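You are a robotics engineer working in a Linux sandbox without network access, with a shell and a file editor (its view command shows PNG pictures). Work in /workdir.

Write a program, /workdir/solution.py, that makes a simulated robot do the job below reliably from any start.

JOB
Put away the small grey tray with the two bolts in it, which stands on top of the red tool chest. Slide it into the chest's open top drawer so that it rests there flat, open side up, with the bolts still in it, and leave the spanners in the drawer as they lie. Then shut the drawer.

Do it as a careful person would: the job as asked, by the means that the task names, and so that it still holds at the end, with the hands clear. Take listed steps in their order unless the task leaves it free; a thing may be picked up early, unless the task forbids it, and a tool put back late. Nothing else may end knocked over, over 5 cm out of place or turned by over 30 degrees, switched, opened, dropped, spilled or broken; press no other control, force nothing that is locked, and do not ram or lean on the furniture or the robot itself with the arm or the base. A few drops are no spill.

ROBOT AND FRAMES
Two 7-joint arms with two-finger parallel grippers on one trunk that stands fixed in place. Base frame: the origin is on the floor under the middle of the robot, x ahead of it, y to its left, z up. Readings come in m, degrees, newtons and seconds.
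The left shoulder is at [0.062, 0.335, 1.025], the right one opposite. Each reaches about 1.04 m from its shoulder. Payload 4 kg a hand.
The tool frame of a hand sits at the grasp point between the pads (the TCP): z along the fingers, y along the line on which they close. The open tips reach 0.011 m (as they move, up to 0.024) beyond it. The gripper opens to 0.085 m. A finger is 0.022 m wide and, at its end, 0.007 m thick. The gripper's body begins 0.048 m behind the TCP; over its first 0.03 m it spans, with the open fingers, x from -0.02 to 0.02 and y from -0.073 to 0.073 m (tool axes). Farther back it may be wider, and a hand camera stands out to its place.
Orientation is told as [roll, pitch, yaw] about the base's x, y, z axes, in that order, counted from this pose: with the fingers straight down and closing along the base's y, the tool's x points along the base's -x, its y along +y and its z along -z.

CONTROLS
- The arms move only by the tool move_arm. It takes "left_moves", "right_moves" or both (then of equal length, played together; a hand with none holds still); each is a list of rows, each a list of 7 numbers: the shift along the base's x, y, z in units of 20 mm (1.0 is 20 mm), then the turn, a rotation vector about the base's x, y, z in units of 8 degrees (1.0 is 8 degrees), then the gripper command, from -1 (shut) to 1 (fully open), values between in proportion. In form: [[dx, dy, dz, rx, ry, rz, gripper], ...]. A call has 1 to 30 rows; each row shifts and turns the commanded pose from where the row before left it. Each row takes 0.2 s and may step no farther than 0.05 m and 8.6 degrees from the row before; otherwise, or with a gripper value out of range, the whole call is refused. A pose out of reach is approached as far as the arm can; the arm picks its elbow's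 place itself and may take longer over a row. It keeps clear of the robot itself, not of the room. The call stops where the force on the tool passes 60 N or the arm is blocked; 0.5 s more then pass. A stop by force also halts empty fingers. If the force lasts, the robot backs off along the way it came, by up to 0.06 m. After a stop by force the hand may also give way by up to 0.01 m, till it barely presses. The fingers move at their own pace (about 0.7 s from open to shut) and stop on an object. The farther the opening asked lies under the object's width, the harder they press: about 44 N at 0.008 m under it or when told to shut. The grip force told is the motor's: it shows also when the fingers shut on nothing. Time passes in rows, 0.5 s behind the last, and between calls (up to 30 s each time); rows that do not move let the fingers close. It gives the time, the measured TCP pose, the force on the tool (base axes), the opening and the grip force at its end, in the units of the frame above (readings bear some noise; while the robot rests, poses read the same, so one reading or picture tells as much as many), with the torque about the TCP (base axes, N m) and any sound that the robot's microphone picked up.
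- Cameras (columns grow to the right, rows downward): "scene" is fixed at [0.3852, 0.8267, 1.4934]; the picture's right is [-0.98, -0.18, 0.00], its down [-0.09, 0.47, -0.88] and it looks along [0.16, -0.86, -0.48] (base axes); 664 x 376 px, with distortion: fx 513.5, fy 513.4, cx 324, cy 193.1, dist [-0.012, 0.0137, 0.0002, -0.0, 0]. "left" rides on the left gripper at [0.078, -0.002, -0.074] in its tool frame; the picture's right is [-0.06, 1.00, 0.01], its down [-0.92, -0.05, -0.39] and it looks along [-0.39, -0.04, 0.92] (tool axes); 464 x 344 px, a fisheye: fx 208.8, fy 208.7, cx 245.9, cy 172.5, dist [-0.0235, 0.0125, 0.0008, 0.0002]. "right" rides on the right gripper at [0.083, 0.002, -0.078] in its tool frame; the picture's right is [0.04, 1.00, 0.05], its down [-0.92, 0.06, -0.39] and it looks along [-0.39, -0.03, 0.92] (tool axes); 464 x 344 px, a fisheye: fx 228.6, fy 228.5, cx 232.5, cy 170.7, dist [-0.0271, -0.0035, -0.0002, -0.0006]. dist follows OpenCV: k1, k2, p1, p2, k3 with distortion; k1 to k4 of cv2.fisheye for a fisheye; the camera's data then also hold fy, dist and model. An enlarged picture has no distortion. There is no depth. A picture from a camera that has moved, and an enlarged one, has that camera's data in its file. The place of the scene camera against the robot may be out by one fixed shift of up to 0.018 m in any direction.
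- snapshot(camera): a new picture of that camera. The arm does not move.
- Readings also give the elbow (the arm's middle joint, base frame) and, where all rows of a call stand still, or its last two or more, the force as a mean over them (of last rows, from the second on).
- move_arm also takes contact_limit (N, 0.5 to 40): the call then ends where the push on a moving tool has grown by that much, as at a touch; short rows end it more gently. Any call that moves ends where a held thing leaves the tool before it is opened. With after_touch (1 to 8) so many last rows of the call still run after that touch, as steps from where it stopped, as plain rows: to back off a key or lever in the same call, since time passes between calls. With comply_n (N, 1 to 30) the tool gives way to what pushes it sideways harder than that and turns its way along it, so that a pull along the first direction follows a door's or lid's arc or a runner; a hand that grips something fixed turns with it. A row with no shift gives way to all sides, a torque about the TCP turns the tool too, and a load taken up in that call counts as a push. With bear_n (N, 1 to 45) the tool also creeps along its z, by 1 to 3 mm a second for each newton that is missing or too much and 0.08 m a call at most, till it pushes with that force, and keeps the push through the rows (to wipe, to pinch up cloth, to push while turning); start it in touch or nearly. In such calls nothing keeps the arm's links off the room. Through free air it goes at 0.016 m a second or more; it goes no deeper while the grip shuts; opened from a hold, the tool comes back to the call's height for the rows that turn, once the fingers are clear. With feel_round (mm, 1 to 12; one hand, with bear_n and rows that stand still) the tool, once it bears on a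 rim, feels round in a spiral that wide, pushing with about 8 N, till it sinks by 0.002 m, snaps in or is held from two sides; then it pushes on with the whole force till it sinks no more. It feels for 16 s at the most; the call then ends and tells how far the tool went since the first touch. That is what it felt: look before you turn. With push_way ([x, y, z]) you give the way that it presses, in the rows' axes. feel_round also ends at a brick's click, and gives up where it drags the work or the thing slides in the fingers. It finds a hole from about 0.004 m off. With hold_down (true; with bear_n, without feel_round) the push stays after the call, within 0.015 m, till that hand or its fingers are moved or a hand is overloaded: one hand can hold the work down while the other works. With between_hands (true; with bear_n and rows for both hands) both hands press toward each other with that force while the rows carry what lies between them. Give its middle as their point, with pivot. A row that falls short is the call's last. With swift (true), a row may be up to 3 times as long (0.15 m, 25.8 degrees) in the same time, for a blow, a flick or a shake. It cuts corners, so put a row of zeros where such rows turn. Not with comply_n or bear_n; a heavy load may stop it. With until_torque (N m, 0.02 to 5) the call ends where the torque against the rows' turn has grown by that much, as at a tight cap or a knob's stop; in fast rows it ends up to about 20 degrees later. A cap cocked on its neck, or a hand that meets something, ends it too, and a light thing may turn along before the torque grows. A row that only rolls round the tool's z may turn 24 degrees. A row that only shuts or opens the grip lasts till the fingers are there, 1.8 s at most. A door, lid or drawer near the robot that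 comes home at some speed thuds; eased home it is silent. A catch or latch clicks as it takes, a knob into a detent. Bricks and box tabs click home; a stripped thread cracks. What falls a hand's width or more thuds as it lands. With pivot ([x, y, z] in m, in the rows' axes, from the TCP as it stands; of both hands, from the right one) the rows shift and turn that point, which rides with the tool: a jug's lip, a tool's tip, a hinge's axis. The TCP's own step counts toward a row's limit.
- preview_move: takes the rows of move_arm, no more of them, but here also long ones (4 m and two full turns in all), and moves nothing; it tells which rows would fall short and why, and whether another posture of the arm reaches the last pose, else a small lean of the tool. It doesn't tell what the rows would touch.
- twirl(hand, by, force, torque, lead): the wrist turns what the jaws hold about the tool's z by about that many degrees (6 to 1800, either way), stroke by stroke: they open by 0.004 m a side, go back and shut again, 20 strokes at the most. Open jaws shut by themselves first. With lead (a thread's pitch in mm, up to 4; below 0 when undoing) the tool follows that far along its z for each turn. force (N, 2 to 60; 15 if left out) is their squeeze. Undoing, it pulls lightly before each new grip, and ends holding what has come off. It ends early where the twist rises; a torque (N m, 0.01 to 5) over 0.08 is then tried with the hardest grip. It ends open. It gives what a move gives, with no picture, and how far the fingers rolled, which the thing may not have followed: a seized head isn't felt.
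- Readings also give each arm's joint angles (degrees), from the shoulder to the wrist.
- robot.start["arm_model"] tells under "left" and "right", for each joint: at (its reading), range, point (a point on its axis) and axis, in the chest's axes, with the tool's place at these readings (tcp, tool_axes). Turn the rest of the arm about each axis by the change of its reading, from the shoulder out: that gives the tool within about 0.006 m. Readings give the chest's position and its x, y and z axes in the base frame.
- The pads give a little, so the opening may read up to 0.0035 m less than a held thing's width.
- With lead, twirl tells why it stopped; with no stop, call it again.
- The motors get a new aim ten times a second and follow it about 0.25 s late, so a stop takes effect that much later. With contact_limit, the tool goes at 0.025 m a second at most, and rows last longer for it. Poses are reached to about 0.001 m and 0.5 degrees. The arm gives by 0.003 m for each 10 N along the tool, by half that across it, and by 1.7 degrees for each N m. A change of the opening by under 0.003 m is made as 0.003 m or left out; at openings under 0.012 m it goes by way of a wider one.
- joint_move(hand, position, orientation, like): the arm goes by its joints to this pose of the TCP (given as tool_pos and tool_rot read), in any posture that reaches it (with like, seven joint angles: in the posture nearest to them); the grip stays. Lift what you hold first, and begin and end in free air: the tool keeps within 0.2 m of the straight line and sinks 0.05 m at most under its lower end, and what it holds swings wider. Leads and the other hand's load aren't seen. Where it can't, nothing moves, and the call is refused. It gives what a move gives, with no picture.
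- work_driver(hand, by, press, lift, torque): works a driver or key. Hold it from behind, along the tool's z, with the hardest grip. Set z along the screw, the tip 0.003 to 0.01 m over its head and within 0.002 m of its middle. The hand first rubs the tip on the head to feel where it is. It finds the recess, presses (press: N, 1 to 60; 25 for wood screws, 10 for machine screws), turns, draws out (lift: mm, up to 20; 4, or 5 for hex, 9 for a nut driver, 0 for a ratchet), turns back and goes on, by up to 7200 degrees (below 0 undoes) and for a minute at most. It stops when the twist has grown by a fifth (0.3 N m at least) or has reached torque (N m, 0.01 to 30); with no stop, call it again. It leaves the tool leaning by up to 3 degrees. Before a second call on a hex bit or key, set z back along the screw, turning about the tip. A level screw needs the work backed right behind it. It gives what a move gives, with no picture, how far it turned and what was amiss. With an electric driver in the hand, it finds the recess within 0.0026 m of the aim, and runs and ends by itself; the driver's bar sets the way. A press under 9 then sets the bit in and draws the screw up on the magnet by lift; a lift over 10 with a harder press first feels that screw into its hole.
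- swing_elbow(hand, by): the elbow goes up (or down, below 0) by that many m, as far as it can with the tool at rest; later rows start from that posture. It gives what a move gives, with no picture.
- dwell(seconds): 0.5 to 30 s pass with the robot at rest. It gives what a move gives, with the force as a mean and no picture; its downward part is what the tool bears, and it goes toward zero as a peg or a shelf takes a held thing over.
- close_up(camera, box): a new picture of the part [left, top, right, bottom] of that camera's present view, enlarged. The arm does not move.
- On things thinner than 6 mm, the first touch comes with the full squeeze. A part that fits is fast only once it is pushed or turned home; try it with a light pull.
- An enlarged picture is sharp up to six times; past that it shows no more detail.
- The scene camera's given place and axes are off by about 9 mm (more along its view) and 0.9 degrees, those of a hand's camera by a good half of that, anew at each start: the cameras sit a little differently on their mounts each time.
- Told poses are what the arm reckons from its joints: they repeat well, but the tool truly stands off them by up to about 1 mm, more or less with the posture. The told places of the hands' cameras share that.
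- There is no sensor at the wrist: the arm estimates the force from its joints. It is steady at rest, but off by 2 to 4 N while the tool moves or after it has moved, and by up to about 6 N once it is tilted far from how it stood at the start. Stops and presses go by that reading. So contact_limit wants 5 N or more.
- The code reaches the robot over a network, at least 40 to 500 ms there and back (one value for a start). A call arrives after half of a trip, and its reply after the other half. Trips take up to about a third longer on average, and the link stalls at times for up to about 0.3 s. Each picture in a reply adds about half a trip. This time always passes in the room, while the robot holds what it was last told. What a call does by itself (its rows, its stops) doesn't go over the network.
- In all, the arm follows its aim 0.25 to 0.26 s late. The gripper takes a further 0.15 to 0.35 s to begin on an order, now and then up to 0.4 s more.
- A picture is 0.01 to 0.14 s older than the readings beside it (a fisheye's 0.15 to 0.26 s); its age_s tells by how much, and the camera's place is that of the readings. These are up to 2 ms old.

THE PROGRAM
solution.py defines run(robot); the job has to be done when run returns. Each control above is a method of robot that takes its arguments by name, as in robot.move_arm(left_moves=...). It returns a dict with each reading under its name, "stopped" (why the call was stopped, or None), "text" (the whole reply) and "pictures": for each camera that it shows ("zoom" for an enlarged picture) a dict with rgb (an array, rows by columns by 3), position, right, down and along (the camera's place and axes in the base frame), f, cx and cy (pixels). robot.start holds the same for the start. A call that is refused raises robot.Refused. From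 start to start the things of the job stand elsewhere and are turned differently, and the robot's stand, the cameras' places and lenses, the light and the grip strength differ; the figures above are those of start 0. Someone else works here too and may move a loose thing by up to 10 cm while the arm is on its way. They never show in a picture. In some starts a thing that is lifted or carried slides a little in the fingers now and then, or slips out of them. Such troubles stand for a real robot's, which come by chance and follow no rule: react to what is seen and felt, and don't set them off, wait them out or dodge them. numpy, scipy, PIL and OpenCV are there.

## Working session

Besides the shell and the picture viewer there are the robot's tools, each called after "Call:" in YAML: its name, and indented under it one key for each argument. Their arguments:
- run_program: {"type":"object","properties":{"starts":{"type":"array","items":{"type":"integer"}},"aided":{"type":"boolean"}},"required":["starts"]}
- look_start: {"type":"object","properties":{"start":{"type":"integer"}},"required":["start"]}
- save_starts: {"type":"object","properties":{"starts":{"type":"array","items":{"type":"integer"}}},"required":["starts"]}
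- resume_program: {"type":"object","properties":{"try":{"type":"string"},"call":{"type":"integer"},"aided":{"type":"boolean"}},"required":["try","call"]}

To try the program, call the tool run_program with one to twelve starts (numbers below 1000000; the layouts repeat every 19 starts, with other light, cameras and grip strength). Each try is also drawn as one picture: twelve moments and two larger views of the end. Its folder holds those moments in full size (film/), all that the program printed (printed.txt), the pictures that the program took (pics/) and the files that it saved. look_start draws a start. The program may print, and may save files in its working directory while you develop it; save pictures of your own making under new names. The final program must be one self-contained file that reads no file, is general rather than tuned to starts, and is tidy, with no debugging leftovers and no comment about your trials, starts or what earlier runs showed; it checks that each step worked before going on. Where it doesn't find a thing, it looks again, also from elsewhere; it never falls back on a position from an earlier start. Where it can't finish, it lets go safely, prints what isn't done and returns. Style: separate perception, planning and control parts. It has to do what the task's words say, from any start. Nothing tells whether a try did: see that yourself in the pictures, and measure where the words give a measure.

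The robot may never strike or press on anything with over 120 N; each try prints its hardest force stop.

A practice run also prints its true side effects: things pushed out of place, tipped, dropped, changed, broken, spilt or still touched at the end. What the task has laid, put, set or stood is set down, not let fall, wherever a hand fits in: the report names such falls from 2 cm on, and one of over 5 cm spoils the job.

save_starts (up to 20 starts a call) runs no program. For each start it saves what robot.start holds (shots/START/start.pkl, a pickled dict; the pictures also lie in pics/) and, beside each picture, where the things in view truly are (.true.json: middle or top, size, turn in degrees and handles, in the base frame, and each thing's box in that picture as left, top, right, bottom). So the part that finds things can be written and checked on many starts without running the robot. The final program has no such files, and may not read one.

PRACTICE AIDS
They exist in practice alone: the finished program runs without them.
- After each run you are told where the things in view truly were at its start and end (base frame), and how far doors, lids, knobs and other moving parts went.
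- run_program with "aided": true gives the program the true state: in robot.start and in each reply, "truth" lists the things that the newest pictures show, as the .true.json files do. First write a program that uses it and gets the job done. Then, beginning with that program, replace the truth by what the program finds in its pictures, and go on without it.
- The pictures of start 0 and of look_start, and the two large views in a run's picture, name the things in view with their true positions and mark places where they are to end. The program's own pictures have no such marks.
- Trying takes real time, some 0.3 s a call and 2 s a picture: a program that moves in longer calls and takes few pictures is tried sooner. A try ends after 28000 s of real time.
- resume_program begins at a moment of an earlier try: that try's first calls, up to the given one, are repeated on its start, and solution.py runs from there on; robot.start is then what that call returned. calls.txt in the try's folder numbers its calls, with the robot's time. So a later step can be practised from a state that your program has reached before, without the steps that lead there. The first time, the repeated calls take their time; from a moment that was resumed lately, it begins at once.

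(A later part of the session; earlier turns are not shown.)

View /workdir/dev/final_zooms.png

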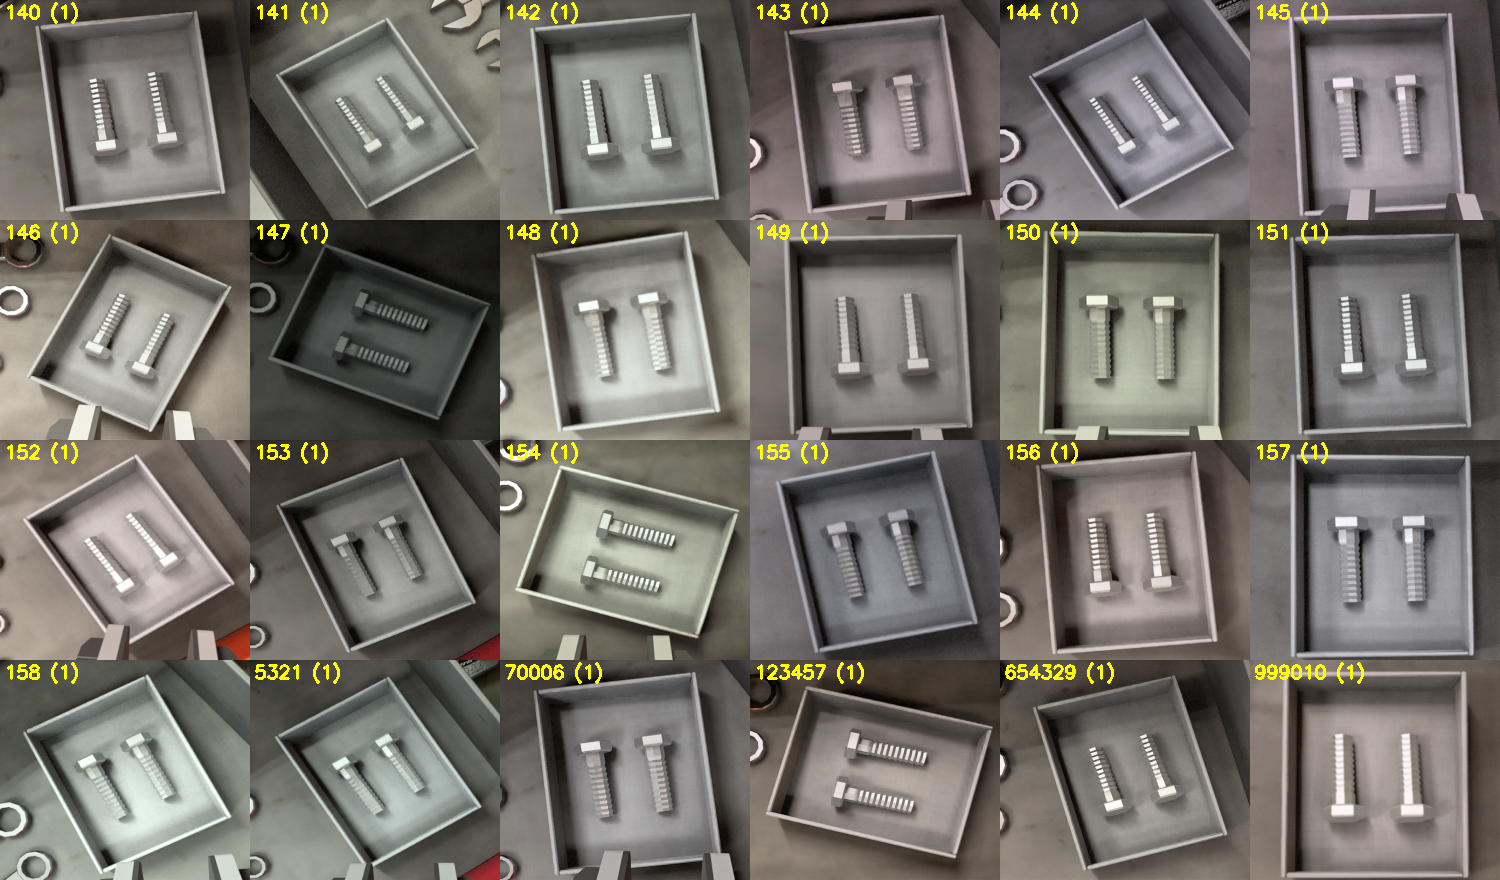

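View /workdir/runs/015_start153/film.png

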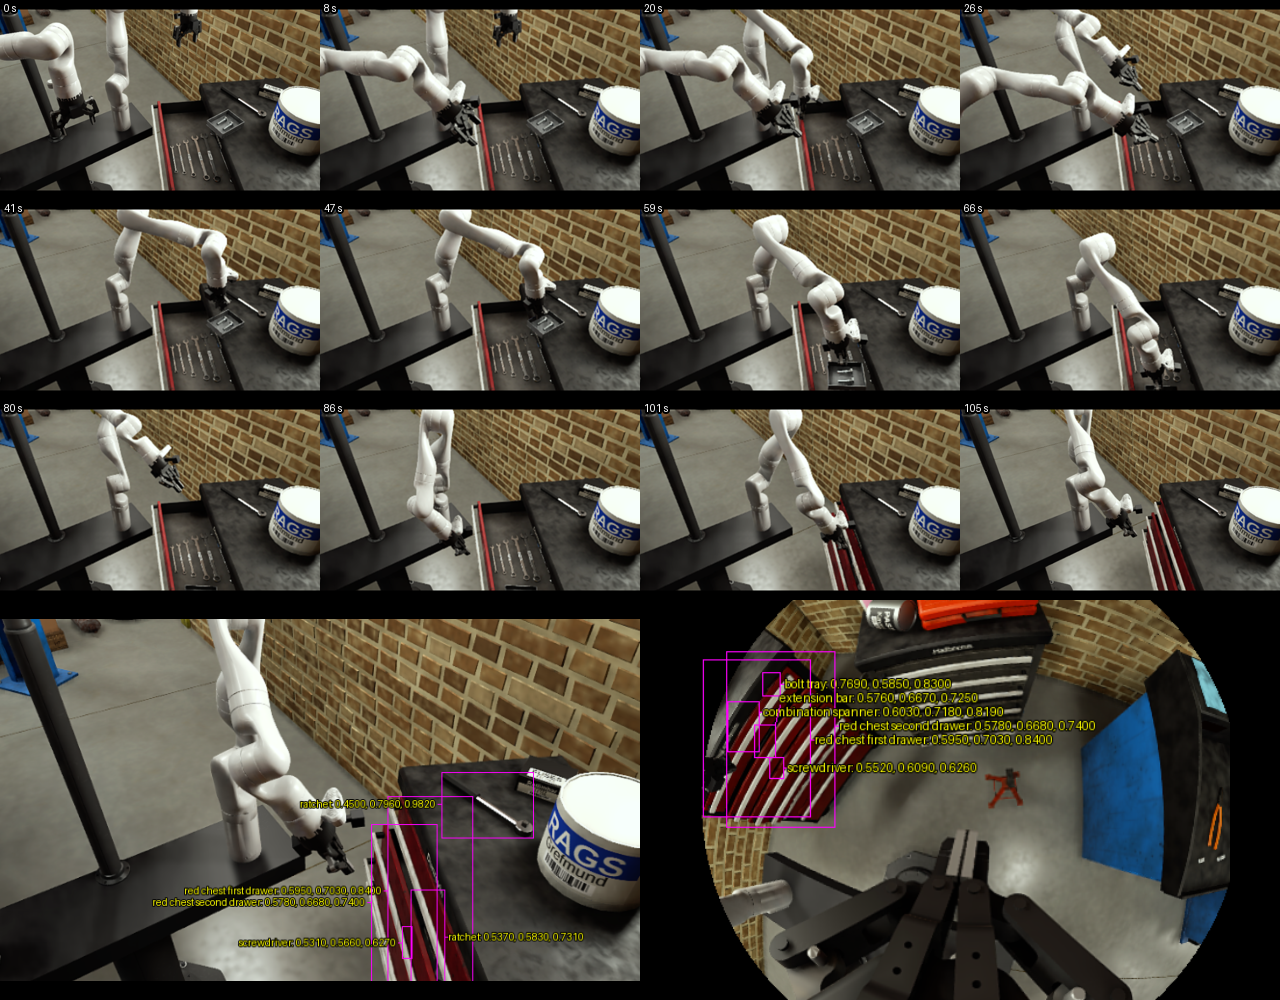

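```bash
cd /workdir && cmp solution.py runs/015_start153/solution.py && cmp solution.py runs/014_start140/solution.py && echo same; grep -nE 'trace|pickle|open\(|truth|print\(' solution.py; grep -n '#' solution.py | grep -v '====' | cut -c1-130
```

```text
same
1273:                print(f"Looking again, since {setback}.")
1344:            print(f"Stopped, since {setback}.")
1346:        print(f"Not done: {', '.join(undone)}." if undone else
22:# Shared geometry
30:TIP_REACH = 0.024       # how far the shut fingertips stand beyond the TCP
31:FINGER_HALF = 0.011     # half a finger's width
111:# Perception: cameras and edge fitting
114:MOUNT_DOUBT = np.array([0.003, 0.003, 0.004, 0.006, 0.006, 0.006])  # m and rad, camera axes
115:EDGE_DOUBT = 1.0        # pixels
117:# A straight model edge. kind is "ridge" for a bright line; for "red" and "light" that channel
118:# rises toward `into`. width is the line's breadth, or the least blur under which a step is sought.
284:# Perception: searching level planes
337:# Perception: the chest and its top drawer
340:PANEL = 0.015           # thickness of the drawer's red front
341:BAR_OUT = 0.029         # from that front's face to the middle of the handle bar
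342:BAR_DOWN = 0.015        # from that front's top edge down to the middle of the bar
343:BAR_HALF = 0.006        # half the bar's thickness
344:SIDE_WALL = 0.012       # how far that front stands out beyond the drawer's floor on each side
345:CHAMFER = 0.011         # bevel along the front edge of the chest's top
346:SEARCH_PLANE = 0.9      # about bench height
511:# Perception: the tray and its bolts
514:TRAY_HEIGHT = 0.027     # from the tray's foot to the bright line of its rim
516:RIM_MIN = 0.8           # the least share of the rim that has to show
520:THREAD_HEIGHT = 0.013   # of a lying bolt's shank over the tray's foot
521:THREAD_MIN = 0.28       # the least plainness of a thread's stripes
657:# Planning
662:WRIST_SPAN = (0.28, 0.72)       # least and greatest distance from shoulder to wrist
663:WRIST_BEND = 110                # greatest angle between forearm and tool
664:MAST_ROOM = 0.15                # the wrist keeps this far from the middle of the robot
666:# Spheres (x, y, z, radius) that cover fingers, gripper, camera and wrist in the tool's frame.
676:TIP_GAP = 0.007                 # from the tray's foot up to the pinching fingertips
677:HOVER = 0.05                    # height over the pinch from which the hand takes a last look
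678:TRAVEL_HEIGHT = 0.11            # of the empty hand over the chest's top
679:TALL_THING = 0.17               # height allowed for whatever else stands on the top
680:LAST_GAP = 0.02                 # height over the drawer's floor from which the tray feels its way
681:AMPLE_ROOM = 0.028              # a gap wider than this is no better
683:PUSH_STANDOFF = 0.027           # from the TCP to the middle of the bar that the fingers push
685:# Where a pair of hand cameras stands: x, y of the left one and z in the chest's frame, how far
686:# they look ahead from straight down, and how far they may be turned from the chest's heading.
688:# Which wall of the tray is pinched, which way along it the fingers lean, and how far.
890:# Control
928:    # ----- Readings and pictures -----
957:    # ----- Moves -----
1017:# The job
1032:        self.hand = HANDS[0]        # the working hand
1033:        self.views = []             # the views that the chest is fitted to
1036:        self.things = None          # what else stands on the chest's top
1037:        self.retreat = []           # while the tray is held: tool poses that lead it to a support
1040:    # ----- Looking round -----
1140:    # ----- Making a hand ready -----
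1168:    # ----- The tray -----
1295:    # ----- The drawer -----
1323:    # ----- The whole -----
```

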